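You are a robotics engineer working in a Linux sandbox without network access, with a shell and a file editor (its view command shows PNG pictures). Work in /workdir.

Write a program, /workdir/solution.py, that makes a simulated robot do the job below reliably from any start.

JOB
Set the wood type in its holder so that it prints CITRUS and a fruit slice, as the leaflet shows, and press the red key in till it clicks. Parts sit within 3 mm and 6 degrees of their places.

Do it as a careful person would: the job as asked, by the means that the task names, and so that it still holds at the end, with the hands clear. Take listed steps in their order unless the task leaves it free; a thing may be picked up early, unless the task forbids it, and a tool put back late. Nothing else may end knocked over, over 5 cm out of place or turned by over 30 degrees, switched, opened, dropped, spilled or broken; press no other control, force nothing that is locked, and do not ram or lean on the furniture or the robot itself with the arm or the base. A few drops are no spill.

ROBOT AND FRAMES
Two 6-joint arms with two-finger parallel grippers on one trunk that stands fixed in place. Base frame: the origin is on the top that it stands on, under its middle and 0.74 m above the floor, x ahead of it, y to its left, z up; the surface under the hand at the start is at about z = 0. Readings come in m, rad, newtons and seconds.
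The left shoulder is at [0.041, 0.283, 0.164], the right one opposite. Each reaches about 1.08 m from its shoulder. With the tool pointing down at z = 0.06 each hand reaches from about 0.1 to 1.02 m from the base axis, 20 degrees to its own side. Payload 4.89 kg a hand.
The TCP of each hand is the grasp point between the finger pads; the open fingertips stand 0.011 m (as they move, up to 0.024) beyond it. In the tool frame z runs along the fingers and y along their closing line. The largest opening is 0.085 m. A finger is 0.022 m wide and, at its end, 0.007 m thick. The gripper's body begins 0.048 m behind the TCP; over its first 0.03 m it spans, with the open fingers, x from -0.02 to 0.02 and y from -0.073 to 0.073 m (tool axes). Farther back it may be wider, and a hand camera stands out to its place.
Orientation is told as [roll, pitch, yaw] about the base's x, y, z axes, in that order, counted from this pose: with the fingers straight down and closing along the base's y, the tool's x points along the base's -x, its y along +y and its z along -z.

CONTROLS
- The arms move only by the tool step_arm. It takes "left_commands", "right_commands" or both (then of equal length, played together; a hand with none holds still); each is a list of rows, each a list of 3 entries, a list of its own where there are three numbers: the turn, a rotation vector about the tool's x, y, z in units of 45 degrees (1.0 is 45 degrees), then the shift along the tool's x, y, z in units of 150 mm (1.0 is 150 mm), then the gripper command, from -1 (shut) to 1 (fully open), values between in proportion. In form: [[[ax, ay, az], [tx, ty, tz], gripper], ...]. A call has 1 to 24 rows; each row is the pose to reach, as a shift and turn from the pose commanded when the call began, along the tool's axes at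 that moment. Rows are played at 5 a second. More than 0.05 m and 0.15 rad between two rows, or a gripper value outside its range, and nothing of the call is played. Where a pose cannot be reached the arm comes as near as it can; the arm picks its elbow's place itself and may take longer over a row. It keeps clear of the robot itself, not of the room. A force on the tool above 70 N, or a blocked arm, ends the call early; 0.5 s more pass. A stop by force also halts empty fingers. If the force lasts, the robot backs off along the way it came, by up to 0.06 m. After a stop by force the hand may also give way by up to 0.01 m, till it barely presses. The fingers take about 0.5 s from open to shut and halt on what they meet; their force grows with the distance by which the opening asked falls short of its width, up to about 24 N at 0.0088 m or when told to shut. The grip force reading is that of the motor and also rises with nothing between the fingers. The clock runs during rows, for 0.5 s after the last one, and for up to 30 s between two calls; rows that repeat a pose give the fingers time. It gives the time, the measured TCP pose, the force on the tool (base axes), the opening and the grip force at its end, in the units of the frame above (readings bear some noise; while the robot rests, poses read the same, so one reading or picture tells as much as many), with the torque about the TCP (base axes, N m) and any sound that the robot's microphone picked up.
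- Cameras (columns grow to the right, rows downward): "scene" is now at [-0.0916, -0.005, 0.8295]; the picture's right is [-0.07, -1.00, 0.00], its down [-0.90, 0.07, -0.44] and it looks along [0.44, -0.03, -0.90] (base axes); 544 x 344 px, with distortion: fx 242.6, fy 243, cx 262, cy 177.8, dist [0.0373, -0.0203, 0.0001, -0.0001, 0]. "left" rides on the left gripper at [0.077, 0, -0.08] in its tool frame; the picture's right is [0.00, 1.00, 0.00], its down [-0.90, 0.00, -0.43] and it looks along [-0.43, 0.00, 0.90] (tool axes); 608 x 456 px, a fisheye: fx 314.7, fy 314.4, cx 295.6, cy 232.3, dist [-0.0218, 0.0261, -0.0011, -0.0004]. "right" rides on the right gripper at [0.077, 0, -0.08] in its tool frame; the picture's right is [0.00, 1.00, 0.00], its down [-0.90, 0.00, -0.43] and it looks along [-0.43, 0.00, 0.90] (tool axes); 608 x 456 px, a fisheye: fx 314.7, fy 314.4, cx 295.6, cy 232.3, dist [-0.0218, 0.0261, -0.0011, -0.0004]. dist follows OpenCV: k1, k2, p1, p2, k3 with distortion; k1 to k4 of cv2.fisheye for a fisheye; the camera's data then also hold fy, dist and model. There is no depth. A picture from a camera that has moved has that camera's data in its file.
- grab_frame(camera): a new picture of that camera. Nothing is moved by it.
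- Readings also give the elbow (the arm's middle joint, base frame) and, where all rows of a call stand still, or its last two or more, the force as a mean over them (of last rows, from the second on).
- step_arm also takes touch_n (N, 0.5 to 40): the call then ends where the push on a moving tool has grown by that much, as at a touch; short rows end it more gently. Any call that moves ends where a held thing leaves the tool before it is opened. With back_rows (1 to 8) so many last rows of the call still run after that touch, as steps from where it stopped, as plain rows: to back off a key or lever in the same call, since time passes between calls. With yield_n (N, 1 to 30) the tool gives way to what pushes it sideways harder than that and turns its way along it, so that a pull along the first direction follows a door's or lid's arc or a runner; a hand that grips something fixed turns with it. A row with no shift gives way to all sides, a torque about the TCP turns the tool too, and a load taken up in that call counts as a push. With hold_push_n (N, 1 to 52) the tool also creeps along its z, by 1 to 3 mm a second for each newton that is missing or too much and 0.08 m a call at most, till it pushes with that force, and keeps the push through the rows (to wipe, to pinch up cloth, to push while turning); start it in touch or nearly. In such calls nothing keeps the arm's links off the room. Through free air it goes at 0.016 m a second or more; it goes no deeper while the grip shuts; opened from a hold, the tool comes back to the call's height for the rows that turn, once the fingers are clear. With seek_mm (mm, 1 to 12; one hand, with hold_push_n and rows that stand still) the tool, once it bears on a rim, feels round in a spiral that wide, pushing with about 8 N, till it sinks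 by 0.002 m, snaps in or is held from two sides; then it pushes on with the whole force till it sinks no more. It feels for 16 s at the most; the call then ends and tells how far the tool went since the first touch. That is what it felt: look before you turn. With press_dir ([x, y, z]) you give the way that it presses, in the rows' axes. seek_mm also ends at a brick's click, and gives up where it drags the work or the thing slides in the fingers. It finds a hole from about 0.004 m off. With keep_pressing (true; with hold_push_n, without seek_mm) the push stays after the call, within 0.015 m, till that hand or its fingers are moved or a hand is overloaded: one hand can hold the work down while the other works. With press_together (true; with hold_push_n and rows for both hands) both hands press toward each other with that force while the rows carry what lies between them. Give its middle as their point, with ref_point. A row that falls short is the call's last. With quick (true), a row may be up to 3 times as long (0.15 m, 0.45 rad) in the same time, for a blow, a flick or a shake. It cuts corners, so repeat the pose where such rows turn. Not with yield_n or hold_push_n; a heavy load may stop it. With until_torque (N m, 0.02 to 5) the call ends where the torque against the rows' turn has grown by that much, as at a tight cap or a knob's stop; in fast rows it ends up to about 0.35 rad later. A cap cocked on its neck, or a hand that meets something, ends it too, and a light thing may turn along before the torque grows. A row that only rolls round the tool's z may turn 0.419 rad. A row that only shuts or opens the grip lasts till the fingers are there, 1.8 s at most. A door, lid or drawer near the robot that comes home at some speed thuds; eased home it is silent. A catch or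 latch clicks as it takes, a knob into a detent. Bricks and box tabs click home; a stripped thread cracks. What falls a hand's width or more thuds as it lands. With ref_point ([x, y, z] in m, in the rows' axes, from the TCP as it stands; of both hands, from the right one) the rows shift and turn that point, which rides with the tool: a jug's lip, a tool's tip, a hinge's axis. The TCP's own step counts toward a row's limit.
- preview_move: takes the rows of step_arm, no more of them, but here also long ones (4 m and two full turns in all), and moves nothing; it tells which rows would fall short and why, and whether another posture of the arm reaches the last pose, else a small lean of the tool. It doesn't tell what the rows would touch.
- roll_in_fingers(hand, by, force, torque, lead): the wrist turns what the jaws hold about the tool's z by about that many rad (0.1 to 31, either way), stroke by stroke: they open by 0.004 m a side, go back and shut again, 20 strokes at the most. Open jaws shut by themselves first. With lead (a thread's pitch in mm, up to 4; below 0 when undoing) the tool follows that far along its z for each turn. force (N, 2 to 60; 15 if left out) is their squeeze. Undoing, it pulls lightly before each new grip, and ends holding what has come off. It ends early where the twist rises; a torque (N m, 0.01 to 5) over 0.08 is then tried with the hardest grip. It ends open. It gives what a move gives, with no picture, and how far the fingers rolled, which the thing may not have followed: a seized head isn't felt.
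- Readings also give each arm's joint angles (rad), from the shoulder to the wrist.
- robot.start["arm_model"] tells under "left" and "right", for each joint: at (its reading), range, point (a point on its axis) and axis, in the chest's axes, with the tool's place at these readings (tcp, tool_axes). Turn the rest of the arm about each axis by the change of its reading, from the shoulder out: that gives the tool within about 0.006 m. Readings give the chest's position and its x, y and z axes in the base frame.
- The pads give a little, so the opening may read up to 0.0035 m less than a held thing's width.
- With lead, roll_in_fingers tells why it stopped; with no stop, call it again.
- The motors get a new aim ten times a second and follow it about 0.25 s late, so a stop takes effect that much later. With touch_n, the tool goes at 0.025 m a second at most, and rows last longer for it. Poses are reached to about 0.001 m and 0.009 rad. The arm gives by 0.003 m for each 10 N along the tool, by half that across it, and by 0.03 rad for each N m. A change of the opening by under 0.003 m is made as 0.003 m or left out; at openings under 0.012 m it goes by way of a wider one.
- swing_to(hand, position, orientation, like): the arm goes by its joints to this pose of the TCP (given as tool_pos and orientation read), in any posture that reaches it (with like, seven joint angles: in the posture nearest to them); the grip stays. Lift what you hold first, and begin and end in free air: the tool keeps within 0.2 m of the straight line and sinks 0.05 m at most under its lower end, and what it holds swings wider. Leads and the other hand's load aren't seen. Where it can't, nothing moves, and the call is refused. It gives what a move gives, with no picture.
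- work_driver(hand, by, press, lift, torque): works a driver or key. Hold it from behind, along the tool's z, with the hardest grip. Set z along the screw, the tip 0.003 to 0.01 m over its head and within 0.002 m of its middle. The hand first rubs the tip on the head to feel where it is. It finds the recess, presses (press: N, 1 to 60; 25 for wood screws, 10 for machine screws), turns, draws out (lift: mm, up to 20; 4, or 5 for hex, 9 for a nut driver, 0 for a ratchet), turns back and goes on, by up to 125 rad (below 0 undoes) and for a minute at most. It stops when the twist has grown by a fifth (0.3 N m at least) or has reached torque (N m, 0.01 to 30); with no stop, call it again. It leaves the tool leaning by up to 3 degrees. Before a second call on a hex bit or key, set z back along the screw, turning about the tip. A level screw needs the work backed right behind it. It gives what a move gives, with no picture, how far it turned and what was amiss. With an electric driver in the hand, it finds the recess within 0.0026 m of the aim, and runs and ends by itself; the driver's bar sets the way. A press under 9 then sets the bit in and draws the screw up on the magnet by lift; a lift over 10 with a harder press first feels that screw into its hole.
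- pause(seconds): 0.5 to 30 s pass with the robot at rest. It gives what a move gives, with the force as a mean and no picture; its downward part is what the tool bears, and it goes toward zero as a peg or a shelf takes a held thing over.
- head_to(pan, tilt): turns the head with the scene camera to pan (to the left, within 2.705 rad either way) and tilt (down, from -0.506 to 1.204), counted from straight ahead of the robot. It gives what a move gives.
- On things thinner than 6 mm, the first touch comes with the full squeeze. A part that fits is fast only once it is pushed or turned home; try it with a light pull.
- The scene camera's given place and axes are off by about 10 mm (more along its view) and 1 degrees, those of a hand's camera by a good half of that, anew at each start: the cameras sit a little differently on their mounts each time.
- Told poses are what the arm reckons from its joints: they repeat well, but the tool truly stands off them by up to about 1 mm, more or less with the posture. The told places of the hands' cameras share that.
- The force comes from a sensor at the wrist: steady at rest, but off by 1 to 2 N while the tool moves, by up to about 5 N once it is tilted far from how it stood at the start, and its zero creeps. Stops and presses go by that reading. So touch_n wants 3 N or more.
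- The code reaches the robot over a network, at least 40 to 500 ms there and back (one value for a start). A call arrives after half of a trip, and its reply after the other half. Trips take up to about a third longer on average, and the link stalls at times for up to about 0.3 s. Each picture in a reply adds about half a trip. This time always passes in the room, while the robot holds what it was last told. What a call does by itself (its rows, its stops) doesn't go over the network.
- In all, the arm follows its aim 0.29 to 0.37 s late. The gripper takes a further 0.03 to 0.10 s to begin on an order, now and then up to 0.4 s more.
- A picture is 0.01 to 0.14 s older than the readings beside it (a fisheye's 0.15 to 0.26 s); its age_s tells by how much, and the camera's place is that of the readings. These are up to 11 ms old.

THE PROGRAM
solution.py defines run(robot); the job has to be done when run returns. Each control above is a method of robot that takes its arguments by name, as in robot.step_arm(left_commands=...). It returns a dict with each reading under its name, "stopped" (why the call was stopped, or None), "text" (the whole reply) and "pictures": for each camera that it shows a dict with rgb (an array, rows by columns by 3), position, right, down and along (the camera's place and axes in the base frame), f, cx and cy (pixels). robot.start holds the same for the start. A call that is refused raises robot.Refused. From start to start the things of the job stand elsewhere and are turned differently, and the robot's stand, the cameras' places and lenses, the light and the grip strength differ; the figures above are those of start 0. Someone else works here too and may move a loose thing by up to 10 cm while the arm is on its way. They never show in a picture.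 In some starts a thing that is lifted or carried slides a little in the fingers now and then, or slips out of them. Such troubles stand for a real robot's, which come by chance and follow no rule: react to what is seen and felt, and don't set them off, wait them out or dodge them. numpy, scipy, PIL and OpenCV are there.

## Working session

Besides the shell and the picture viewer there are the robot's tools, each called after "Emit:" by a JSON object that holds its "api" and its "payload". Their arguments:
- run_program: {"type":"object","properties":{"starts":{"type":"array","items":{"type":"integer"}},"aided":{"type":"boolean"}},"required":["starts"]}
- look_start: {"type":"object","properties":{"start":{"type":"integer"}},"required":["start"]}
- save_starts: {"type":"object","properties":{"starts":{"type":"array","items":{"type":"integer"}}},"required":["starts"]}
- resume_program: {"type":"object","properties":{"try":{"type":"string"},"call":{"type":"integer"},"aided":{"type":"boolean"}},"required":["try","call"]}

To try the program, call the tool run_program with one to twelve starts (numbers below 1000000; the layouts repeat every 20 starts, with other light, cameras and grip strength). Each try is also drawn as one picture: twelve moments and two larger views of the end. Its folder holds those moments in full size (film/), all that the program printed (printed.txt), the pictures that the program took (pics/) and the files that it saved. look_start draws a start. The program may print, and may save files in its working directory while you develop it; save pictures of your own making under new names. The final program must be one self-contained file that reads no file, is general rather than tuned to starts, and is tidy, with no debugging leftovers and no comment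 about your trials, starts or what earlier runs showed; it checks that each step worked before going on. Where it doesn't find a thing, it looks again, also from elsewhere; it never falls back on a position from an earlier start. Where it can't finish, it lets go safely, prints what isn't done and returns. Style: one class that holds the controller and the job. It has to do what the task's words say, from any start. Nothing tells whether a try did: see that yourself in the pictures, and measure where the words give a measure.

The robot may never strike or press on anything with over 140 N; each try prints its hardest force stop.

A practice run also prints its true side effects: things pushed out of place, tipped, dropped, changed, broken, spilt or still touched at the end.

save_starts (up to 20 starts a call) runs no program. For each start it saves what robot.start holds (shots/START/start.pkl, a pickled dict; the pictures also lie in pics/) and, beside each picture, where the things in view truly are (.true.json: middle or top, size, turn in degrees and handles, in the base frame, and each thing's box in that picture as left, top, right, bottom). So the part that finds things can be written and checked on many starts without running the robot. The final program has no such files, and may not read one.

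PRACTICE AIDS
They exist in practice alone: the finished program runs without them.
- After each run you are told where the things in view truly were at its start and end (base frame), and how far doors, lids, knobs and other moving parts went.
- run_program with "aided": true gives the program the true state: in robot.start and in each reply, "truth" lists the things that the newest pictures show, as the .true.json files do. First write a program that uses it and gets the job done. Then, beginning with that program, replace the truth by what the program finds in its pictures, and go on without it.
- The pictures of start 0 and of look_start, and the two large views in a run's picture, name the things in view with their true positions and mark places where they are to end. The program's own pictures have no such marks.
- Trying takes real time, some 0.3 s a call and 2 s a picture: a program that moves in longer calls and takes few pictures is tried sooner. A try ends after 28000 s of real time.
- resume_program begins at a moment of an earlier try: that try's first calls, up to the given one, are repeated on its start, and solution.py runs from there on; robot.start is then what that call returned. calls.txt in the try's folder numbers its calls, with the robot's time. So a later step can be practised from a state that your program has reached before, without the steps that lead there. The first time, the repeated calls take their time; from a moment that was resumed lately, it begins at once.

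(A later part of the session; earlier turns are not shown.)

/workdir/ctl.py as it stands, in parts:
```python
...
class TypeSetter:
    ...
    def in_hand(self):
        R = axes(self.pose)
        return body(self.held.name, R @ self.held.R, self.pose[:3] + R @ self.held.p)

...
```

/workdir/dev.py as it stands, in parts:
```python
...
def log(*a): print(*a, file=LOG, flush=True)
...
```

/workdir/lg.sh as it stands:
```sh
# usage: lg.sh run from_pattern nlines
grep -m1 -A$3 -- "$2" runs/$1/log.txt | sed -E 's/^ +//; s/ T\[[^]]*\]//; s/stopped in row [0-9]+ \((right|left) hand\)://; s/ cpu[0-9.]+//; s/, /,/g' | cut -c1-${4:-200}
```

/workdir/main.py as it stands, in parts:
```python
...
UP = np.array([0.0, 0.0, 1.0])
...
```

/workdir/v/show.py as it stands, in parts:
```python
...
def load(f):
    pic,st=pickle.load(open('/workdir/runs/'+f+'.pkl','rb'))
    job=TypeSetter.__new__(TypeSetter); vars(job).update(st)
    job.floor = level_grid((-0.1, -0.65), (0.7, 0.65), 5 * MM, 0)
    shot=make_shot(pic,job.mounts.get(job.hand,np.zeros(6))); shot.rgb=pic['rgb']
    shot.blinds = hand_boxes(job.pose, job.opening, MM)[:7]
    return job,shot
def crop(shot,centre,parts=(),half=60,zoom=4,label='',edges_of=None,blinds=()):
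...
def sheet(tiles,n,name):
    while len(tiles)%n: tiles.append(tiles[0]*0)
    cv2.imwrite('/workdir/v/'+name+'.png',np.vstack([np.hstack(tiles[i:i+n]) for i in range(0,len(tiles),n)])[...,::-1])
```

```bash
cd /workdir && sh lg.sh 020_start28 "set_part key" 230 170 | grep -v "^< look" | head -220
```

```text
> set_part key
preview: right hand would fall short: row 6,7 (row 6: joint 6 at its end (1 is at the shoulder); short by 0.05 m and 2.374 rad; another posture of the arm reaches the l
preview: right hand would fall short: row 6,7 (row 6: joint 6 at its end (1 is at the shoulder); short by 0.052 m and 2.339 rad; another posture of the arm reaches the 
preview: right hand would fall short: row 6,7 (row 6: joint 6 at its end (1 is at the shoulder); short by 0.049 m and 2.304 rad; another posture of the arm reaches the 
preview: right hand would fall short: row 6,7 (row 6: joint 6 at its end (1 is at the shoulder); short by 0.053 m and 2.304 rad; another posture of the arm reaches the 
preview: right hand would fall short: row 6,7 (row 6: joint 6 at its end (1 is at the shoulder); short by 0.05 m and 2.269 rad; another posture of the arm reaches the l
preview: right hand would fall short: row 6,7 (row 6: joint 6 at its end (1 is at the shoulder); short by 0.046 m and 2.286 rad; another posture of the arm reaches the 
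preview: right hand would fall short: row 6,7 (row 6: joint 6 at its end (1 is at the shoulder); short by 0.048 m and 2.251 rad; another posture of the arm reaches the 
preview: right hand would fall short: row 6,7 (row 6: joint 6 at its end (1 is at the shoulder); short by 0.044 m and 2.251 rad; another posture of the arm reaches the 
preview: right hand would fall short: row 6,7 (row 6: joint 6 at its end (1 is at the shoulder); short by 0.05 m and 2.374 rad; another posture of the arm reaches the l
preview: right hand would fall short: row 6,7 (row 6: joint 6 at its end (1 is at the shoulder); short by 0.052 m and 2.339 rad; another posture of the arm reaches the 
preview: right hand would fall short: row 6,7 (row 6: joint 6 at its end (1 is at the shoulder); short by 0.049 m and 2.304 rad; another posture of the arm reaches the 
preview: right hand would fall short: row 6,7 (row 6: joint 6 at its end (1 is at the shoulder); short by 0.053 m and 2.304 rad; another posture of the arm reaches the 
preview: right hand would fall short: row 6,7 (row 6: joint 6 at its end (1 is at the shoulder); short by 0.05 m and 2.269 rad; another posture of the arm reaches the l
preview: right hand would fall short: row 6,7 (row 6: joint 6 at its end (1 is at the shoulder); short by 0.046 m and 2.286 rad; another posture of the arm reaches the 
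preview: right hand would fall short: row 6,7 (row 6: joint 6 at its end (1 is at the shoulder); short by 0.048 m and 2.251 rad; another posture of the arm reaches the 
preview: right hand would fall short: row 6,7 (row 6: joint 6 at its end (1 is at the shoulder); short by 0.044 m and 2.251 rad; another posture of the arm reaches the 
preview: right hand would fall short: row 2,3 (row 2: the arm would meet the robot's body; short by 0.102 m and 1.204 rad; no clear posture reaches the last pose from h
preview: right hand would fall short: row 2,3 (row 2: the arm would meet the robot's body; short by 0.102 m and 1.204 rad; no clear posture reaches the last pose from h
preview: right hand would fall short: row 1,2 (row 1: the arm would meet the robot's body; short by 0.012 m and 0.017 rad; no clear posture reaches the last pose from h
preview: right hand would fall short: row 1,2 (row 1: the arm would meet the robot's body; short by 0.022 m and 0.122 rad; no clear posture reaches the last pose from h
preview: right hand would fall short: row 2,3 (row 2: the arm would meet the robot's body; short by 0.045 m and 0.559 rad; no clear posture reaches the last pose from h
preview: right hand would fall short: row 3,4 (row 3: joint 6 at its end (1 is at the shoulder); short by 0.016 m and 0.995 rad; no clear posture reaches the last pose 
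preview: right hand would fall short: row 1,2 (row 1: the arm would meet the robot's body; short by 0.015 m and 0.017 rad; no clear posture reaches the last pose from h
preview: right hand would fall short: row 1,2 (row 1: the arm would meet the robot's body; short by 0.009 m and 0.017 rad; no clear posture reaches the last pose from h
preview: right hand would fall short: row 1,2 (row 1: the arm would meet the robot's body; short by 0.022 m and 0.122 rad; no clear posture reaches the last pose from h
preview: right hand would fall short: row 1,2 (row 1: the arm would meet the robot's body; short by 0.022 m and 0.122 rad; no clear posture reaches the last pose from h
preview: right hand would fall short: row 2,3 (row 2: the arm would meet the robot's body; short by 0.042 m and 0.524 rad; no clear posture reaches the last pose from h
preview: right hand would fall short: row 2,3 (row 2: the arm would meet the robot's body; short by 0.048 m and 0.576 rad; no clear posture reaches the last pose from h
preview: right hand would fall short: row 3,4 (row 3: joint 6 at its end (1 is at the shoulder); short by 0.016 m and 0.995 rad; no clear posture reaches the last pose 
preview: right hand would fall short: row 3,4 (row 3: joint 6 at its end (1 is at the shoulder); short by 0.016 m and 0.995 rad; no clear posture reaches the last pose 
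preview: right hand would fall short: row 1,2 (row 1: the arm would meet the robot's body; short by 0.082 m and 0.14 rad; no clear posture reaches the last pose from he
preview: right hand would fall short: row 6,7 (row 6: joint 6 at its end (1 is at the shoulder); short by 0.046 m and 2.269 rad; another posture of the arm reaches the 
preview: right hand would fall short: row 6,7 (row 6: joint 6 at its end (1 is at the shoulder); short by 0.048 m and 2.234 rad; another posture of the arm reaches the 
preview: right hand would fall short: row 6,7 (row 6: joint 6 at its end (1 is at the shoulder); short by 0.045 m and 2.199 rad; another posture of the arm reaches the 
preview: right hand would fall short: row 6,7 (row 6: joint 6 at its end (1 is at the shoulder); short by 0.05 m and 2.199 rad; another posture of the arm reaches the l
preview: right hand would fall short: row 6,7 (row 6: joint 6 at its end (1 is at the shoulder); short by 0.047 m and 2.182 rad; another posture of the arm reaches the 
preview: right hand would fall short: row 6,7 (row 6: joint 6 at its end (1 is at the shoulder); short by 0.043 m and 2.147 rad; another posture of the arm reaches the 
preview: right hand would fall short: row 6,7 (row 6: joint 6 at its end (1 is at the shoulder); short by 0.045 m and 2.129 rad; another posture of the arm reaches the 
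preview: right hand would fall short: row 6,7 (row 6: joint 6 at its end (1 is at the shoulder); short by 0.041 m and 2.112 rad; another posture of the arm reaches the 
preview: right hand would fall short: row 1,2 (row 1: the arm would meet the robot's body; short by 0.046 m and 0.262 rad; no clear posture reaches the last pose from h
preview: right hand would fall short: row 2 (row 2: the arm would meet the robot's body; short by 0.055 m and 0.0 rad; another posture of the arm reaches the last pose)
< plan move key@[103.8,-243.7,8.0]/[-68.7,90.0,0.0] pose [106.4,-237.2,28.8] [0.0,17.0,69.0] open 44 
#359 t377.9 r n24 [112.4,-230.4,88.7] [-0.1,16.6,62.1] o43.6 F[-0.5,-0.1,-0.5]   
#360 t379.4 r n3 [107.4,-238.2,88.2] [0.3,17.3,69.1] o43.6 F[0.0,0.6,-0.9]   
< note [key@[104.2,-242.7,8.0]/[-68.5,90.0,0.0] sc0.98 su0.76; E@[179.7,-344.6,10.0]/[0.0,0.0,-103.2] sc0.94 su0.99] 
> pick_up move key@[104.2,-242.7,8.0]/[-68.5,90.0,0.0] pose [106.8,-236.3,28.8] [0.0,17.0,68.0] open 44
#362 t381.5 r n4 [107.1,-236.7,45.9] [-0.2,17.3,68.4] o43.6 F[-0.1,-0.4,-0.4]   
#363 t383.3 r n5 [107.0,-236.6,29.0] [-0.2,17.2,68.4] o43.6 F[-0.6,-1.2,0.2] {'touch_n': 5}  
#364 t384.9 r n3 [107.1,-236.5,29.2] [0.2,17.2,68.5] o30.1 F[-0.3,-0.1,-0.9]   
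#365 t386.9 r n6 [106.9,-236.5,88.0] [0.2,17.3,68.5] o30.1 F[-0.7,0.0,-1.2]   
< pick_up True 
> put_down key@[340.0,-20.0,8.0]/[90.0,90.0,0.0]
#366 t392.5 r n24 [340.0,-26.4,88.4] [-0.1,17.3,-90.0] o30.1 F[0.2,-1.0,0.2]   
#367 t393.7 r n2 [339.9,-26.7,88.4] [-0.1,17.2,-90.0] o30.1 F[0.1,-0.9,0.1]   
align [0.1,-0.0,0.1,-0.0,0.8,0.0] 0.83
< check_hold True key@[0.3,0.0,22.3]/[179.3,-72.8,-179.3]
< note [] 
#369 t395.6 r n3 [339.9,-26.5,41.5] [-0.1,17.2,-90.0] o30.1 F[0.5,-0.9,1.2]   
#370 t398.0 r n10 [340.0,-26.2,29.3] [-0.1,17.2,-90.0] o30.1 F[0.0,-0.7,0.7] {'touch_n': 3}  TOUCH 
#371 t399.4 r n3 [340.0,-26.2,29.3] [-0.2,17.2,-90.0] o30.1 F[0.1,-0.9,0.5]   
#372 t401.0 r n3 [340.0,-26.2,29.2] [-0.1,17.2,-90.0] o43.6 F[-0.1,-0.8,0.3]   
#373 t403.0 r n6 [339.9,-26.0,88.5] [-0.1,17.2,-90.0] o43.6 F[-0.1,-0.6,-0.7]   
< put_down None 
preview: right hand would fall short: row 3,4 (row 3: joint 6 at its end (1 is at the shoulder); short by 0.001 m and 1.972 rad; another posture of the arm reaches the 
preview: right hand would fall short: row 3,4 (row 3: joint 6 at its end (1 is at the shoulder); short by 0.001 m and 1.972 rad; another posture of the arm reaches the 
< plan move key@[340.0,-20.0,8.0]/[90.0,90.0,0.0] pose [340.0,-20.0,28.6] [0.0,0.0,-90.0] open 44 
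#378 t405.7 r n5 [339.9,-20.0,88.4] [0.2,0.1,-90.0] o43.6 F[0.5,-0.9,-1.0]   
< note [key@[340.0,-18.7,8.0]/[-89.8,90.0,0.0] sc0.99 su1.00] 
> pick_up move key@[340.0,-18.7,8.0]/[90.2,90.0,0.0] pose [340.0,-18.7,28.6] [0.0,0.0,-90.0] open 44
#380 t407.8 r n4 [339.9,-19.1,42.7] [0.1,0.1,-90.0] o43.6 F[0.3,-0.8,0.1]   
#381 t409.3 r n4 [339.8,-19.2,28.6] [0.1,0.1,-90.0] o43.6 F[-0.4,0.4,0.0] {'touch_n': 5}  
#382 t410.9 r n3 [339.8,-19.2,28.7] [0.2,0.1,-90.0] o30.1 F[-0.1,-0.1,0.6]   
#383 t412.9 r n6 [339.7,-19.3,88.1] [0.2,0.1,-90.0] o30.1 F[-0.4,-0.6,-1.0]   
< pick_up True 
> put_down key@[340.0,-20.0,8.0]/[90.0,90.0,0.0]
#384 t414.3 r n3 [339.6,-20.3,88.1] [0.2,0.1,-90.0] o30.1 F[-0.3,-0.7,-1.2]   
align [-0.2,-0.0,-0.0,0.0,0.9,-0.1] 1.0
< check_hold True key@[0.4,0.0,20.7]/[123.9,-89.8,-123.7]
< note [] 
#386 t416.2 r n3 [339.7,-20.5,40.2] [0.1,0.1,-90.0] o30.1 F[-0.7,0.1,0.1]   
#387 t418.5 r n10 [340.1,-20.4,28.8] [-0.3,0.2,-90.0] o30.1 F[-0.5,0.0,-0.2] {'touch_n': 3}  TOUCH 
#388 t419.9 r n3 [340.1,-20.4,28.8] [-0.3,0.2,-90.0] o30.1 F[-0.6,-0.2,-0.3]   
#389 t421.5 r n3 [340.1,-20.4,28.8] [-0.3,0.2,-90.0] o43.6 F[-0.3,0.0,-0.6]   
#390 t423.5 r n6 [340.2,-20.3,87.9] [-0.3,0.2,-90.0] o43.6 F[-0.8,-0.3,-0.7]   
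< put_down None 
preview: right hand would fall short: row 3,4 (row 3: joint 6 at its end (1 is at the shoulder); short by 0.001 m and 2.059 rad; another posture of the arm reaches the 
preview: right hand would fall short: row 3,4 (row 3: joint 6 at its end (1 is at the shoulder); short by 0.001 m and 2.059 rad; another posture of the arm reaches the 
< plan move key@[340.0,-20.0,8.0]/[90.0,90.0,0.0] pose [340.0,-20.0,28.6] [0.0,0.0,-90.0] open 44 
#395 t426.0 r n3 [340.1,-20.3,87.9] [0.2,0.1,-90.0] o43.6 F[-0.3,-0.2,-0.6]   
< note [key@[340.3,-19.7,8.0]/[-89.8,90.0,0.0] sc0.99 su0.99] 
> pick_up move key@[340.3,-19.7,8.0]/[90.2,90.0,0.0] pose [340.3,-19.7,28.6] [0.0,0.0,-90.0] open 44
#397 t428.0 r n4 [340.1,-20.0,42.5] [0.0,-0.1,-90.0] o43.6 F[-0.3,-0.7,0.2]   
#398 t429.6 r n4 [340.4,-20.0,29.2] [0.0,-0.1,-90.0] o43.6 F[0.1,0.4,0.4] {'touch_n': 5}  
#399 t431.2 r n3 [340.4,-20.0,29.3] [0.0,0.0,-90.0] o30.1 F[0.3,0.1,0.3]   
#400 t433.3 r n6 [340.1,-19.2,87.9] [0.0,0.0,-90.0] o30.1 F[0.0,-0.6,-1.2]   
< pick_up True 
> put_down key@[340.0,-20.0,8.0]/[90.0,90.0,0.0]
#401 t434.7 r n3 [339.7,-20.2,87.8] [0.0,0.0,-90.0] o30.1 F[0.1,-0.3,-0.6]   
align [-0.4,-0.0,-0.2,0.1,0.5,-0.1] 0.96
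< check_hold True key@[0.3,0.0,21.3]/[0.2,-90.0,0.0]
< note [] 
#403 t436.6 r n3 [339.8,-20.5,41.0] [0.0,-0.1,-89.8] o30.1 F[-0.3,0.1,-0.3]   
#404 t439.1 r n11 [340.1,-20.2,29.3] [0.0,-0.1,-89.5] o30.1 F[0.0,0.0,0.9] {'touch_n': 3}  TOUCH 
#405 t440.5 r n3 [340.1,-20.2,29.3] [0.0,-0.1,-89.5] o30.1 F[0.1,-0.2,0.6]   
#406 t442.1 r n3 [340.1,-20.2,29.3] [0.0,-0.1,-89.5] o43.6 F[0.0,-0.1,0.6]   
#407 t444.1 r n6 [339.7,-20.5,88.0] [0.0,-0.1,-89.5] o43.6 F[-0.6,-0.3,-1.0]   
< put_down None 
< plan tip key@[340.0,-20.0,8.0]/[90.0,90.0,0.0] pose [340.0,-35.0,28.1] [0.0,-35.0,90.0] open 44 
#410 t450.3 r n24 [339.3,-33.3,87.9] [-0.1,-31.2,69.7] o43.6 F[-0.1,-0.5,0.8]   
#411 t452.1 r n5 [339.7,-34.7,88.2] [-0.4,-35.2,89.8] o43.6 F[0.3,-1.8,0.8]   
< note [key@[340.2,-20.3,8.0]/[-91.1,90.0,0.0] sc0.96 su0.93] 
> pick_up tip key@[340.2,-20.3,8.0]/[89.0,90.0,0.0] pose [340.5,-35.4,28.1] [-0.0,-35.0,91.0] open 44
#413 t454.2 r n4 [339.8,-35.8,44.8] [0.4,-34.8,90.7] o43.6 F[0.2,-1.2,0.4]   
#414 t456.0 r n5 [340.6,-35.5,28.4] [-0.1,-34.9,91.0] o43.6 F[-0.9,-1.5,0.4] {'touch_n': 5}  
#415 t457.6 r n3 [340.6,-35.7,28.6] [-0.1,-35.0,91.1] o30.1 F[-0.5,-1.7,0.2]   
#416 t459.6 r n6 [340.6,-35.5,87.9] [-0.1,-35.0,91.1] o30.1 F[-0.2,-1.5,0.0]   
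< pick_up True 
> put_down key@[340.0,-20.0,10.0]/[0.0,0.0,-90.0]
#417 t463.6 r n16 [339.7,1.2,88.2] [0.3,55.0,90.4] o30.1 F[-0.2,0.9,-0.4]   
align [-0.1,-0.0,-0.0,-0.1,-0.3,0.1] 0.65
< check_hold True key@[-2.6,0.0,27.9]/[179.8,-55.6,0.3]
< note [] 
#419 t465.8 r n3 [339.9,1.2,39.5] [-0.3,55.6,89.9] o30.1 F[-0.6,1.4,0.0]   
#420 t468.5 r n10 [340.1,1.4,25.5] [-0.3,55.6,89.9] o30.1 F[0.0,0.8,-0.4] {'touch_n': 3}  TOUCH 
#421 t469.9 r n3 [340.1,1.4,25.5] [-0.3,55.6,89.9] o30.1 F[0.0,0.5,-0.9]   
#422 t471.4 r n3 [340.1,1.4,25.5] [-0.3,55.6,89.9] o43.6 F[-0.1,0.7,-1.1]   
#423 t473.6 r n7 [340.1,1.3,88.1] [-0.3,55.6,89.9] o43.6 F[-0.8,0.5,-1.3]   
< put_down None 
< plan set key@[340.0,-20.0,10.0]/[0.0,0.0,-90.0] pose [340.0,-15.0,35.1] [0.0,0.0,90.0] open 44 
#425 t477.0 r n11 [339.9,-15.2,88.3] [0.0,-0.1,89.9] o43.6 F[-0.4,-0.3,-1.0]   
< note [key@[340.3,-18.5,10.0]/[0.0,0.0,90.2] sc0.93 su1.00] 
> pick_up set key@[340.3,-18.5,10.0]/[0.0,0.0,-89.8] pose [340.3,-13.5,35.1] [0.0,0.0,90.0] open 44
#427 t479.1 r n4 [340.4,-13.2,46.9] [0.0,0.0,90.4] o43.6 F[0.1,-0.6,0.0]   
#428 t480.7 r n4 [340.1,-13.8,34.9] [0.0,0.0,90.4] o43.6 F[-0.5,-0.4,-0.5] {'touch_n': 5}  
#429 t482.2 r n3 [340.1,-13.7,35.1] [0.0,0.0,90.4] o30.1 F[0.3,-0.5,0.3]   
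#430 t484.2 r n6 [340.1,-13.5,87.9] [0.0,0.0,90.4] o30.1 F[-0.2,-0.1,-0.8]   
< pick_up True 
> insert key
#431 t486.0 r n5 [244.0,-20.0,87.5] [0.2,0.3,84.3] o30.1 F[-0.2,-0.5,-0.1]   
align [-0.1,0.0,-0.0,-0.1,0.6,0.1] 0.52
< check_hold True key@[3.1,0.1,27.5]/[-180.0,1.8,0.2]
< insert False 
> set_aside
> put_down key@[340.0,-0.0,10.0]/[-0.0,-0.0,-90.1]
#434 t488.7 r n5 [340.6,1.7,88.2] [-0.1,-2.0,90.0] o30.1 F[-1.0,-0.4,0.1]   
align [0.2,-0.1,0.1,0.5,-0.3,-0.7] 0.99
< check_hold True key@[3.1,0.1,27.5]/[-180.0,1.8,0.2]
< note [] 
#436 t490.4 r n2 [340.7,2.0,49.8] [-0.1,-2.0,90.0] o30.1 F[0.0,-0.9,-0.4]   
#437 t493.2 r n11 [340.2,2.0,35.5] [0.0,-2.0,90.0] o30.1 F[0.3,0.0,0.4] {'touch_n': 3}  TOUCH 
#438 t494.6 r n3 [340.2,2.1,35.5] [0.0,-2.0,90.0] o30.1 F[0.3,0.1,0.1]   
#439 t496.2 r n3 [340.3,2.1,35.4] [0.0,-2.0,90.0] o43.6 F[0.2,0.1,0.2]   
#440 t498.2 r n6 [340.3,1.7,88.2] [0.0,-2.0,90.0] o43.6 F[-0.1,-1.1,-1.5]   
< put_down None 
< set_aside None 
< plan set key@[340.0,-0.0,10.0]/[-0.0,-0.0,-90.1] pose [340.0,5.0,35.1] [0.0,0.0,90.0] open 44 
#442 t500.0 r n3 [340.3,5.4,88.5] [0.1,0.2,90.0] o43.6 F[0.4,-0.4,-1.4]   
< note [key@[340.6,-2.1,10.0]/[0.0,0.0,89.9] sc0.94 su0.95] 
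> pick_up set key@[340.6,-2.1,10.0]/[0.0,0.0,-90.1] pose [340.6,2.9,35.1] [-0.0,-0.0,90.0] open 44
#444 t502.1 r n4 [340.5,2.4,47.2] [0.1,0.2,90.0] o43.6 F[-0.6,-0.3,-0.9]   
#445 t503.8 r n4 [340.7,3.1,35.0] [0.1,0.2,90.0] o43.6 F[-1.3,-0.1,-0.3] {'touch_n': 5}  
#446 t505.5 r n3 [340.7,3.0,35.1] [0.1,0.2,90.0] o30.1 F[-1.0,-0.3,0.1]   
#447 t507.5 r n6 [340.4,2.8,87.6] [0.1,0.2,90.0] o30.1 F[-0.2,-0.5,-1.4]   
< pick_up True 
> insert key
#448 t509.4 r n5 [244.2,-19.1,87.3] [0.0,0.0,84.1] o30.1 F[0.7,-0.8,-0.7]   
align [-0.3,-0.1,-0.2,0.2,0.9,-0.3] 0.87
< check_hold True key@[5.1,0.0,25.1]/[-179.9,-0.2,0.2]
#450 t510.8 r n2 [244.5,-19.3,82.1] [0.0,0.0,83.6] o30.1 F[0.0,-0.7,0.4]   
#451 t514.0 r n12 [244.5,-19.3,55.9] [0.0,0.0,83.7] o30.1 F[-0.1,-0.6,0.2] {'touch_n': 8}  
#452 t515.5 r n4 [244.5,-19.3,55.9] [0.0,0.0,83.7] o30.1 F[0.0,-0.6,0.7] {'touch_n': 8}  TOUCH 
< insert False 
> set_aside
#453 t517.3 r n5 [244.2,-19.5,87.8] [0.0,0.0,83.7] o30.1 F[-1.1,-0.5,-0.7]   
> put_down key@[340.0,-20.0,10.0]/[180.0,-0.0,89.9]
#455 t519.3 r n5 [340.0,-14.6,88.1] [0.0,0.3,89.8] o30.1 F[-0.9,-0.1,-0.5]   
align [-0.3,-0.1,-0.1,-0.1,1.1,-0.1] 0.79
< check_hold True key@[5.1,0.0,25.1]/[-0.1,0.2,-179.9]
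< note [] 
#457 t521.2 r n3 [340.0,-15.4,47.1] [0.1,0.2,89.8] o30.1 F[0.0,-0.4,-0.5]   
#458 t523.5 r n10 [340.0,-15.0,35.2] [0.1,0.2,89.8] o30.1 F[-0.4,-0.8,0.2] {'touch_n': 3}  TOUCH 
#459 t525.0 r n3 [340.0,-15.0,35.2] [0.1,0.2,89.8] o30.1 F[-0.7,-0.6,-0.5]   
#460 t526.5 r n3 [340.1,-15.0,35.1] [0.0,0.2,89.8] o43.6 F[-0.6,-0.8,-0.3]   
#461 t528.5 r n6 [339.7,-15.0,88.0] [0.1,0.2,89.8] o43.6 F[-0.8,-0.9,-0.8]   
< put_down None 
< set_aside None 
< plan tip key@[340.0,-20.0,10.0]/[180.0,-0.0,89.9] pose [340.0,-37.0,28.1] [0.0,-35.0,90.0] open 44 
#464 t531.6 r n8 [340.4,-37.3,87.9] [0.0,-34.8,90.0] o43.6 F[-0.2,-1.1,0.1]   
< note [key@[340.1,-20.5,10.0]/[0.0,0.0,89.8] sc0.94 su0.70] 
> pick_up tip key@[340.1,-20.5,10.0]/[180.0,0.0,89.8] pose [340.0,-37.5,28.1] [0.0,-35.0,90.0] open 44
#466 t533.6 r n3 [340.0,-37.2,49.2] [0.0,-34.8,90.0] o43.6 F[-0.4,-1.5,0.0]   
#467 t535.5 r n6 [340.0,-37.3,28.5] [-0.1,-35.2,90.0] o43.6 F[0.4,-1.8,0.4] {'touch_n': 5}  
#468 t537.2 r n3 [340.0,-37.4,28.7] [-0.2,-35.3,90.1] o30.1 F[0.5,-1.6,3.9]   
#469 t539.2 r n6 [339.8,-37.6,87.6] [-0.1,-35.2,90.1] o30.1 F[0.5,-1.2,-0.5]   
< pick_up True 
> put_down key@[340.0,-20.0,8.0]/[90.0,90.0,0.0]
#470 t543.1 r n16 [340.3,-1.3,88.0] [0.2,54.7,90.6] o30.1 F[-0.4,-0.2,-1.2]   
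align [-0.2,-0.0,-0.1,0.0,-1.0,-0.0] 0.65
< check_hold True key@[-4.7,-0.0,26.5]/[0.1,-33.7,-179.8]
< note [] 
#472 t545.4 r n3 [340.5,-1.0,39.1] [0.3,56.3,90.7] o30.1 F[-0.3,1.0,-0.9]   
#473 t547.9 r n10 [340.6,-0.3,25.0] [0.3,56.3,90.6] o30.1 F[-0.3,0.5,0.1] {'touch_n': 3}  TOUCH 
#474 t549.3 r n3 [340.5,-0.3,25.0] [0.3,56.3,90.6] o30.1 F[-0.3,0.4,0.1]   
#475 t550.9 r n3 [340.5,-0.3,24.9] [0.3,56.3,90.6] o43.6 F[-0.4,0.6,-0.2]   
#476 t553.1 r n7 [340.4,-0.4,87.9] [0.3,56.3,90.6] o43.6 F[0.0,0.2,-1.4]   
< put_down None 
< plan tip key@[340.0,-20.0,8.0]/[90.0,90.0,0.0] pose [340.0,-35.0,28.1] [0.0,-35.0,90.0] open 44 
#479 t557.7 r n16 [340.0,-35.2,87.9] [-0.1,-34.9,90.0] o43.6 F[0.2,-0.8,0.0]   
< note [key@[340.9,-19.3,8.0]/[-90.3,90.0,0.0] sc0.94 su0.76] 
> pick_up tip key@[340.9,-19.3,8.0]/[89.7,90.0,0.0] pose [341.0,-34.3,28.1] [0.0,-35.0,90.0] open 44
#481 t559.9 r n4 [340.7,-34.4,44.8] [0.0,-34.8,90.5] o43.6 F[0.2,-1.3,0.8]   
#482 t561.6 r n5 [341.2,-34.3,27.8] [-0.1,-34.8,90.5] o43.6 F[0.5,-0.9,1.5] {'touch_n': 5}  
#483 t563.2 r n3 [341.2,-34.3,28.0] [-0.1,-34.9,90.5] o30.1 F[-0.6,-1.5,1.0]   
```

```bash
cd /workdir && cat > lg.sh <<'E'
# usage: lg.sh run from_pattern nlines [width]   (brief: only touches, stops, grips of interest)
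grep -A100000 -m1 -- "$2" runs/$1/log.txt | grep -v "preview:\|^< put_down\|^< set_aside\|^< note \[\]\|^< plan [stm]" | awk -v all=$ALL '!/^      #/ || all || /TOUCH|stopped|heard|seek/' | head -$3 | sed -E 's/^ +//; s/ T\[[^]]*\]//; s/stopped in row [0-9]+ \((right|left) hand\)://; s/ cpu[0-9.]+//; s/, /,/g; s/ t[0-9.]+ / /; s/\{.touch_n.: ([0-9]+)\}/t\1/' | cut -c1-${4:-150}
E
sh lg.sh 020_start26 "set_part slice" 130
```

```text
> set_part slice
< look shot s143
< look shot s146
< note [E@[270.5,-252.1,10.0]/[0.0,0.0,-93.0] sc0.97 su1.00; key@[376.7,37.6,8.0]/[-152.1,90.0,0.0] sc0.95 su0.96; slice@[407.4,-95.6,10.0]/[0.0,0.0,1
< look shot s150
< look shot s153
< note [E@[270.5,-251.8,10.0]/[0.0,0.0,-92.8] sc0.97 su1.00; key@[376.7,37.9,8.0]/[-152.2,90.0,0.0] sc0.95 su0.98; slice@[407.4,-95.3,10.0]/[0.0,0.0,1
< look shot s157
< look shot s160
< note [E@[270.5,-251.9,10.0]/[0.0,0.0,-92.5] sc0.97 su1.00; key@[376.6,38.0,8.0]/[-151.6,90.0,0.0] sc0.96 su0.96; slice@[407.4,-95.2,10.0]/[0.0,0.0,1
< look shot s164
< look shot s167
< note [E@[270.5,-251.9,10.0]/[0.0,0.0,-92.4] sc0.97 su1.00; key@[376.4,37.8,8.0]/[-151.9,90.0,0.0] sc0.95 su0.89; slice@[407.3,-95.4,10.0]/[0.0,0.0,1
< look shot s171
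< note [slice@[407.6,-95.1,10.0]/[0.0,0.0,17.4] sc0.95 su0.95] 
> pick_up set slice@[407.6,-95.1,10.0]/[0.0,0.0,17.4] pose [407.6,-95.1,35.1] [0.0,0.0,17.0] open 44
#175 r n6 [407.7,-95.4,88.5] [-0.1,0.2,17.4] o0.0 F[-0.6,0.2,-0.9]   the held thing left the tool 
< pick_up False 
< look shot s179
< note [E@[270.3,-251.8,10.0]/[0.0,0.0,-92.7] sc0.97 su1.00; key@[376.5,37.8,8.0]/[-152.1,90.0,0.0] sc0.95 su0.92; slice@[413.8,-92.5,10.0]/[0.0,0.0,6
< look shot s183
< note [key@[376.9,38.4,8.0]/[-151.6,90.0,0.0] sc0.96 su0.72; slice@[414.1,-92.4,10.0]/[0.0,0.0,59.8] sc0.96 su0.99] 
> pick_up set slice@[414.1,-92.4,10.0]/[0.0,0.0,149.8] pose [414.1,-92.4,35.1] [0.0,0.0,-30.0] open 44
< pick_up False 
< look shot s191
< note [slice@[359.5,-123.1,10.0]/[0.0,0.0,63.6] sc0.92 su0.98; key@[377.0,38.3,8.0]/[-151.7,90.0,0.0] sc0.96 su0.69] 
< look shot s194
< note [key@[377.0,38.2,8.0]/[-151.3,90.0,0.0] sc0.95 su0.91] 
< look shot s197
< note [E@[270.6,-251.7,10.0]/[0.0,0.0,-92.5] sc0.97 su1.00; slice@[359.4,-122.8,10.0]/[0.0,0.0,63.6] sc0.90 su0.98; key@[376.8,37.9,8.0]/[-152.1,90.0
< look shot s201
< note [slice@[359.8,-122.9,10.0]/[0.0,0.0,63.6] sc0.94 su0.97; key@[377.1,38.4,8.0]/[-151.4,90.0,0.0] sc0.95 su0.94] 
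> pick_up set slice@[359.8,-122.9,10.0]/[0.0,0.0,153.6] pose [359.8,-122.9,35.1] [0.0,0.0,-26.0] open 44
< pick_up True 
> insert slice
< look shot s207
align [-0.3,-0.1,-0.3,-0.1,1.1,0.0] 0.44
< check_hold True slice@[-0.2,-0.0,24.1]/[-179.9,0.9,0.1]
#209 r n12 [279.6,53.5,65.9] [-0.1,-0.7,93.8] o30.1 F[-0.5,1.1,0.1] t8  TOUCH 
#211 r n2 [279.7,53.1,56.3] [0.2,-0.3,94.2] o30.1 F[-0.5,0.0,0.3] {'hold_push_n': 8,'seek_mm': 3}  it sank and bears again,or is held from two sides [
#214 r n5 [279.2,50.0,56.3] [0.2,-0.3,94.2] o30.1 F[-0.5,0.6,-0.3] t4  TOUCH 
< insert True 
< look shot s217
> is_set shot slice
align [-1.2,-0.3,-0.2] 0.94
< is_set True 
< set_part None 
> set_part key
< look shot s221
< note [key@[376.4,37.3,8.0]/[-151.2,90.0,0.0] sc0.98 su0.96] 
> pick_up move key@[376.4,37.3,8.0]/[-151.2,90.0,0.0] pose [376.4,37.3,28.8] [0.0,0.0,61.0] open 34
< pick_up True 
> put_down key@[380.0,40.0,8.0]/[90.0,90.0,0.0]
< look shot s227
align [-0.1,0.1,0.0,-0.0,0.3,0.3] 0.79
< check_hold True key@[0.4,0.0,20.7]/[-146.5,-89.8,56.3]
< look shot s230
align [0.0,0.1,0.1,0.1,0.4,0.4] 0.83
< check_hold True key@[0.4,0.0,20.7]/[-146.5,-89.8,56.3]
#232 r n11 [159.9,-20.8,28.6] [-0.3,-0.2,-179.9] o20.1 F[-0.1,0.2,0.9] t3  TOUCH 
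< look shot s243
< note [key@[160.4,-20.5,8.0]/[-90.0,90.0,0.0] sc0.98 su1.00] 
> pick_up move key@[160.4,-20.5,8.0]/[90.0,90.0,0.0] pose [160.4,-20.5,28.8] [-0.0,0.0,180.0] open 34
< pick_up True 
> put_down key@[160.0,-0.0,8.0]/[90.0,90.0,0.0]
< look shot s249
align [-0.0,0.1,0.1,0.1,0.6,0.3] 1.0
< check_hold True key@[0.2,0.0,20.4]/[-51.2,-89.6,-38.7]
#251 r n10 [160.1,-0.3,28.4] [0.1,-0.2,-179.9] o20.1 F[-0.1,-0.1,0.5] t3  TOUCH 
< look shot s258
< note [key@[160.4,0.0,8.0]/[-89.9,90.0,0.0] sc0.97 su0.90] 
> pick_up tip key@[160.4,0.0,8.0]/[90.2,90.0,0.0] pose [160.4,-15.0,28.1] [0.0,-35.0,90.0] open 44
< pick_up True 
> put_down key@[360.0,100.0,10.0]/[-0.0,0.0,-90.0]
< look shot s264
align [-0.5,0.0,-0.3,-0.2,-0.7,0.3] 0.67
< check_hold True key@[-2.4,0.0,26.6]/[179.7,-56.1,0.1]
#266 r n11 [360.1,121.1,24.8] [0.2,55.8,89.8] o30.1 F[-1.9,-0.1,2.8] t3  TOUCH 
< look shot s272
< note [key@[359.8,100.8,10.0]/[0.0,0.0,89.2] sc0.96 su0.99] 
> pick_up set key@[359.8,100.8,10.0]/[0.0,0.0,-90.8] pose [359.8,105.8,35.1] [-0.0,0.0,89.0] open 44
< pick_up True 
> insert key
< look shot s278
align [-0.1,-0.0,-0.0,0.0,1.1,-0.0] 0.37
< check_hold True key@[2.7,0.3,28.0]/[179.8,-0.5,0.2]
< insert False 
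> set_aside
> put_down key@[360.0,20.0,10.0]/[-0.0,0.0,-90.3]
< look shot s281
align [0.1,0.1,0.0,-0.3,1.4,0.3] 0.64
< check_hold True key@[3.9,0.1,26.7]/[179.8,1.1,0.2]
#283 r n11 [360.3,23.5,35.8] [0.1,-1.2,89.9] o30.1 F[-0.5,0.8,0.2] t3  TOUCH 
< look shot s289
< note [key@[360.2,19.6,10.0]/[0.0,0.0,89.7] sc0.96 su0.86; key@[360.2,19.5,10.0]/[0.0,0.0,89.7] sc0.96 su0.84] 
> pick_up set key@[360.2,19.6,10.0]/[0.0,0.0,-90.3] pose [360.2,24.5,35.1] [-0.0,0.0,90.0] open 44
< pick_up True 
> insert key
< look shot s295
align [-0.3,0.0,-0.0,-0.4,-0.5,0.6] 0.52
< check_hold True key@[3.4,-0.0,27.2]/[-180.0,-0.3,-0.1]
#297 r n12 [277.8,77.9,75.0] [-0.3,0.0,93.6] o30.1 F[-0.1,0.4,-0.3] t8  TOUCH 
< insert False 
> set_aside
> put_down key@[360.0,20.0,10.0]/[0.0,-0.0,-89.9]
< look shot s302
align [0.1,-0.0,0.0,-0.3,2.2,0.4] 0.87
< check_hold True key@[3.4,-0.0,27.2]/[-180.0,-0.3,-0.1]
#304 r n10 [360.6,23.5,34.8] [0.1,0.6,90.3] o30.1 F[-0.5,0.0,0.2] t3  TOUCH 
< look shot s310
< note [key@[360.4,18.0,10.0]/[0.0,0.0,90.1] sc0.97 su0.96] 
> pick_up set key@[360.4,18.0,10.0]/[0.0,0.0,-89.9] pose [360.4,23.0,35.1] [0.0,-0.0,90.0] open 44
< pick_up True 
> insert key
< look shot s316
align [0.1,-0.1,0.1,0.2,0.3,-0.4] 0.27
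< check_hold True key@[2.7,0.0,30.7]/[-180.0,-0.7,0.2]
< insert False 
> set_aside
> put_down key@[360.0,20.0,10.0]/[0.0,0.0,-90.3]
< look shot s319
align [-0.1,0.0,-0.2,-0.4,1.8,0.6] 0.9
< check_hold True key@[2.7,0.0,30.7]/[-180.0,-0.7,0.2]
#321 r n11 [360.3,23.2,37.9] [-0.2,0.6,90.0] o30.1 F[-0.5,-0.1,0.2] t3  TOUCH 
< look shot s327
< note [key@[360.3,18.5,10.0]/[0.0,0.0,89.4] sc0.96 su0.96] 
> pick_up set key@[360.3,18.5,10.0]/[0.0,0.0,-90.6] pose [360.3,23.5,35.1] [0.0,0.0,89.0] open 44
< pick_up True 
> insert key
< look shot s333
```

```bash
cd /workdir && sh lg.sh 020_start24 "set_part slice" 12 260; echo; sh lg.sh 020_start25 "set_part slice" 12 260; echo; sh lg.sh 020_start25 "set_part T" 22 160; python3 - <<'E'
import json,glob
t=json.load(open(glob.glob('/workdir/shots/0/pics/*scene.true.json')[0]))
print(json.dumps(t)[:2500])
E
```

```text
> set_part slice
< look shot s203
< note [O@[324.8,109.7,10.0]/[0.0,0.0,80.1] sc0.95 su0.99] 
< look shot s206
< note [O@[324.9,109.3,10.0]/[0.0,0.0,80.2] sc0.97 su1.00; slice@[468.0,126.6,10.0]/[0.0,0.0,20.5] sc0.90 su0.99] 
< look shot s210
< look shot s213
< note [O@[324.9,109.8,10.0]/[0.0,0.0,80.0] sc0.97 su1.00] 
< look shot s216
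< note [O@[325.0,109.7,10.0]/[0.0,0.0,80.3] sc0.95 su0.99; slice@[468.0,126.6,10.0]/[0.0,0.0,20.4] sc0.91 su0.96] 
< look shot s220
< look shot s223

> set_part slice
< look shot s160
< look shot s163
< note [slice@[243.5,258.5,10.0]/[0.0,0.0,76.3] sc0.94 su1.00; O@[257.0,139.9,10.0]/[0.0,0.0,88.7] sc0.96 su1.00] 
< look shot s167
< look shot s170
< note [slice@[243.4,258.7,10.0]/[0.0,0.0,76.4] sc0.95 su1.00; O@[257.1,140.1,10.0]/[0.0,0.0,89.1] sc0.97 su1.00] 
< look shot s174
< look shot s177
< note [slice@[243.4,258.6,10.0]/[0.0,0.0,76.2] sc0.94 su1.00; O@[256.9,140.1,10.0]/[0.0,0.0,88.6] sc0.96 su0.99] 
< look shot s181
< look shot s184

> set_part T
< look shot s071
< note [T@[380.4,-279.3,10.0]/[0.0,0.0,-55.2] sc0.97 su0.99] 
> pick_up set T@[380.4,-279.3,10.0]/[0.0,0.0,-55.2] pose [378.7,-276.8,35.1] [0.0,0.0,125.0] open 44
< pick_up True 
> insert T
< look shot s077
align [0.0,0.1,0.0,0.2,-0.1,0.0] 0.14
< check_hold True T@[-0.1,0.0,27.3]/[-179.8,-1.3,0.1]
< insert False 
> set_aside
> put_down T@[300.0,-20.0,10.0]/[0.0,0.0,-90.2]
< look shot s080
align [-0.0,-0.1,-0.0,-0.2,0.1,-0.2] 0.75
< check_hold True T@[-0.1,0.0,27.3]/[-179.8,-1.3,0.1]
#82 r n11 [300.6,-19.7,35.9] [-0.2,1.3,90.1] o30.0 F[0.2,0.0,0.4] t3  TOUCH 
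< look shot s088
< note [T@[300.6,-22.4,10.0]/[0.0,0.0,-89.6] sc0.95 su0.95] 
> pick_up set T@[300.6,-22.4,10.0]/[0.0,0.0,-89.6] pose [300.6,-19.4,35.1] [0.0,0.0,90.0] open 44
< pick_up True 
> insert T
< look shot s094
{"time_s": 0.0, "things": [{"name": "letter c block", "centre": [0.287, 0.096, 0.012], "size": [0.021, 0.03, 0.023], "yaw": 159.0, "tilt": 0, "foot_top_z": [0.0, 0.023], "box": [221, 186, 231, 196]}, {"name": "letter i block", "centre": [0.42, -0.209, 0.012], "size": [0.013, 0.03, 0.023], "yaw": 40.0, "tilt": 0, "foot_top_z": [0.0, 0.023], "box": [297, 151, 306, 159]}, {"name": "letter t block", "centre": [0.231, 0.115, 0.012], "size": [0.02, 0.03, 0.023], "yaw": -38.0, "tilt": 0, "foot_top_z": [0.0, 0.023], "box": [215, 200, 226, 211]}, {"name": "letter r block", "centre": [0.199, -0.053, 0.012], "size": [0.022, 0.03, 0.023], "yaw": -125.0, "tilt": 0, "foot_top_z": [0.0, 0.023], "box": [263, 205, 272, 216]}, {"name": "letter u block", "centre": [0.362, -0.194, 0.012], "size": [0.023, 0.03, 0.023], "yaw": -86.0, "tilt": 0, "foot_top_z": [0.0, 0.023], "box": [297, 163, 304, 174]}, {"name": "letter s block", "centre": [0.386, 0.022, 0.012], "size": [0.019, 0.03, 0.023], "yaw": 147.0, "tilt": 0, "foot_top_z": [0.0, 0.023], "box": [239, 162, 249, 171]}, {"name": "fruit slice block", "centre": [0.436, -0.045, 0.012], "size": [0.03, 0.03, 0.023], "yaw": 94.0, "tilt": 0, "foot_top_z": [0.0, 0.023], "box": [256, 150, 265, 159]}, {"name": "locking key", "centre": [0.402, -0.346, 0.008], "size": [0.016, 0.03, 0.02], "yaw": 130.0, "tilt": 90, "foot_top_z": [0.0, 0.016], "box": [332, 153, 341, 162]}, {"name": "leaflet", "centre": [0.59, -0.075, 0.133], "size": [0.42, 0.193, 0.265], "yaw": -84.0, "tilt": 0, "foot_top_z": [0.0, 0.265], "box": [202, 55, 322, 151]}, {"name":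 "letter o block", "centre": [0.313, 0.164, 0.012], "size": [0.024, 0.03, 0.023], "yaw": -91.0, "tilt": 0, "foot_top_z": [0.0, 0.023], "box": [203, 180, 211, 190]}, {"name": "blue whole pan", "centre": [0.398, -0.516, 0.006], "size": [0.019, 0.03, 0.012], "yaw": -79.0, "tilt": 0, "foot_top_z": [0.0, 0.012], "box": [375, 152, 383, 160]}, {"name": "yellow whole pan", "centre": [0.326, -0.439, 0.006], "size": [0.019, 0.03, 0.012], "yaw": -94.0, "tilt": 0, "foot_top_z": [0.0, 0.012], "box": [361, 169, 369, 177]}, {"name": "letter e block", "centre": [0.267, -0.33, 0.012], "size": [0.018, 0.03, 0.023], "yaw": -93.0, "tilt": 0, "foot_top_z": [0.0, 0.023], "box": [336, 184, 344, 193]}]}
```

```bash
cd /workdir && grep -n "align\|check_hold\|look shot" runs/020_start2*/log.txt | grep -B1 -A1 "align \[[^,]*,[^,]*,[^,]*,[^,]*," | grep -v "^--" | awk '/look shot/{split($1,a,":"); r=a[1]; s=$4} /align/{su=$NF} /check_hold/{print substr(r,6,11), s, su, $4,$5,$6,$7,$8,$9}' | sed 's/, /,/g' | awk '$3<0.7' | head -50
cd v && cat > a2.py <<'E'
from show import *
T=[]
for f in ['020_start25/s077','020_start25/s080','020_start26/s207','020_start26/s278','020_start26/s316','020_start21/s061']:
    job,shot=load(f); p=job.in_hand()
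    T.append(crop(shot,p.p+0.005*UP,[p],half=65,zoom=4,label=f[4:]+' '+str(np.round(job.held.p*1000,1))))
sheet(T,3,'a2')
E
python3 a2.py
```

```text
020_start21 s044 0.11 C@[1.8,0.2,24.6]/[-179.8,-1.3,0.1] cpu0.2
020_start21 s061 0.43 I@[1.6,0.2,24.4]/[-179.8,19.0,0.2] cpu0.1
020_start21 s064 0.44 I@[5.2,-0.0,27.6]/[-179.9,3.8,0.2] cpu0.1
020_start21 s078 0.33 I@[10.4,0.1,24.4]/[-179.9,-0.3,0.0] cpu0.2
020_start22 s044 0.14 C@[1.5,0.3,24.6]/[-179.9,-2.2,0.0] cpu0.2
020_start22 s060 0.67 I@[6.7,0.0,25.7]/[-179.9,0.0,-0.3] cpu0.2
020_start22 s141 0.6 S@[-3.9,0.1,25.4]/[-179.9,-2.0,-180.0] cpu0.2
020_start22 s200 0.48 slice@[1.5,0.2,23.1]/[180.0,-3.9,180.0] cpu0.2
020_start22 s235 0.5 key@[3.2,-0.1,27.7]/[179.9,1.8,0.2] cpu0.4
020_start23 s044 0.23 C@[1.8,0.2,26.6]/[-180.0,-1.5,-0.2] cpu0.2
020_start23 s114 0.21 U@[-1.2,0.1,20.4]/[-180.0,1.4,-179.8] cpu0.2
020_start23 s129 0.52 U@[-2.6,0.0,24.6]/[179.9,1.5,-180.0] cpu0.2
020_start24 s081 0.51 I@[-3.5,0.1,21.8]/[164.0,-0.2,-90.0] cpu0.1
020_start24 s176 0.62 U@[0.5,-0.2,25.2]/[-179.9,-1.8,0.1] cpu0.2
020_start24 s192 0.44 S@[-4.2,0.2,24.9]/[180.0,-2.0,179.9] cpu0.2
020_start25 s044 0.05 C@[1.0,0.0,24.7]/[179.9,-2.0,0.1] cpu0.1
020_start25 s061 0.37 I@[6.9,-0.0,25.2]/[-180.0,3.1,0.1] cpu0.2
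020_start25 s077 0.14 T@[-0.1,0.0,27.3]/[-179.8,-1.3,0.1] cpu0.2
020_start25 s094 0.68 T@[3.7,0.0,25.2]/[-180.0,0.1,0.1] cpu0.2
020_start26 s060 0.04 I@[6.1,0.1,25.3]/[179.9,1.9,0.1] cpu0.2
020_start26 s077 0.29 T@[2.0,-0.0,24.7]/[-180.0,-0.9,-0.0] cpu0.2
020_start26 s093 0.07 R@[1.4,0.0,24.8]/[-179.9,1.3,-0.0] cpu0.2
020_start26 s129 0.68 S@[3.2,0.4,24.6]/[-179.9,1.9,0.1] cpu0.2
020_start26 s207 0.44 slice@[-0.2,-0.0,24.1]/[-179.9,0.9,0.1] cpu0.2
020_start26 s264 0.67 key@[-2.4,0.0,26.6]/[179.7,-56.1,0.1] cpu0.3
020_start26 s278 0.37 key@[2.7,0.3,28.0]/[179.8,-0.5,0.2] cpu0.4
020_start26 s281 0.64 key@[3.9,0.1,26.7]/[179.8,1.1,0.2] cpu0.4
020_start26 s295 0.52 key@[3.4,-0.0,27.2]/[-180.0,-0.3,-0.1] cpu0.4
020_start26 s316 0.27 key@[2.7,0.0,30.7]/[-180.0,-0.7,0.2] cpu0.4
020_start26 s333 0.62 key@[3.8,0.2,26.9]/[179.9,0.3,0.0] cpu0.4
020_start26 s354 0.19 key@[3.7,0.2,30.2]/[179.9,0.1,0.1] cpu0.4
020_start27 s044 0.69 C@[1.2,0.1,24.8]/[179.8,-1.3,-0.1] cpu0.1
020_start27 s072 0.62 I@[6.2,0.0,25.1]/[180.0,0.0,-0.1] cpu0.2
020_start27 s088 0.55 T@[1.9,0.1,25.0]/[-179.8,0.4,0.1] cpu0.2
020_start27 s107 0.5 R@[0.8,0.3,24.6]/[-179.9,0.9,0.1] cpu0.2
020_start27 s176 0.67 key@[-3.2,0.0,27.7]/[179.7,-55.7,0.3] cpu0.4
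020_start27 s198 0.32 key@[2.7,0.4,28.2]/[179.8,1.0,-0.1] cpu0.4
020_start27 s216 0.69 key@[4.6,0.1,26.7]/[179.8,1.3,-0.0] cpu0.4
020_start28 s063 0.06 I@[8.1,0.0,25.5]/[-179.9,14.2,-0.2] cpu0.2
020_start28 s080 0.19 I@[6.1,0.0,25.4]/[180.0,3.0,0.2] cpu0.2
020_start28 s239 0.55 R@[-0.9,-0.1,20.3]/[161.1,0.0,-89.9] cpu0.1
020_start28 s418 0.65 key@[-2.6,0.0,27.9]/[179.8,-55.6,0.3] cpu0.4
020_start28 s432 0.52 key@[3.1,0.1,27.5]/[-180.0,1.8,0.2] cpu0.4
020_start28 s471 0.65 key@[-4.7,-0.0,26.5]/[0.1,-33.7,-179.8] cpu0.3
020_start28 s500 0.61 key@[3.1,-0.1,27.2]/[-180.0,2.4,0.1] cpu0.4
020_start28 s517 0.38 key@[2.3,-0.2,28.9]/[179.9,0.9,-0.2] cpu0.3
020_start28 s534 0.68 key@[3.6,0.1,27.2]/[179.8,-0.5,-0.0] cpu0.4
020_start28 s556 0.67 key@[-5.5,0.0,26.5]/[-0.1,-33.7,180.0] cpu0.3
020_start28 s571 0.67 key@[-2.6,0.0,27.5]/[179.5,-55.5,0.5] cpu0.4
020_start28 s586 0.58 key@[4.3,0.0,27.3]/[-179.9,2.4,-0.0] cpu0.4
```

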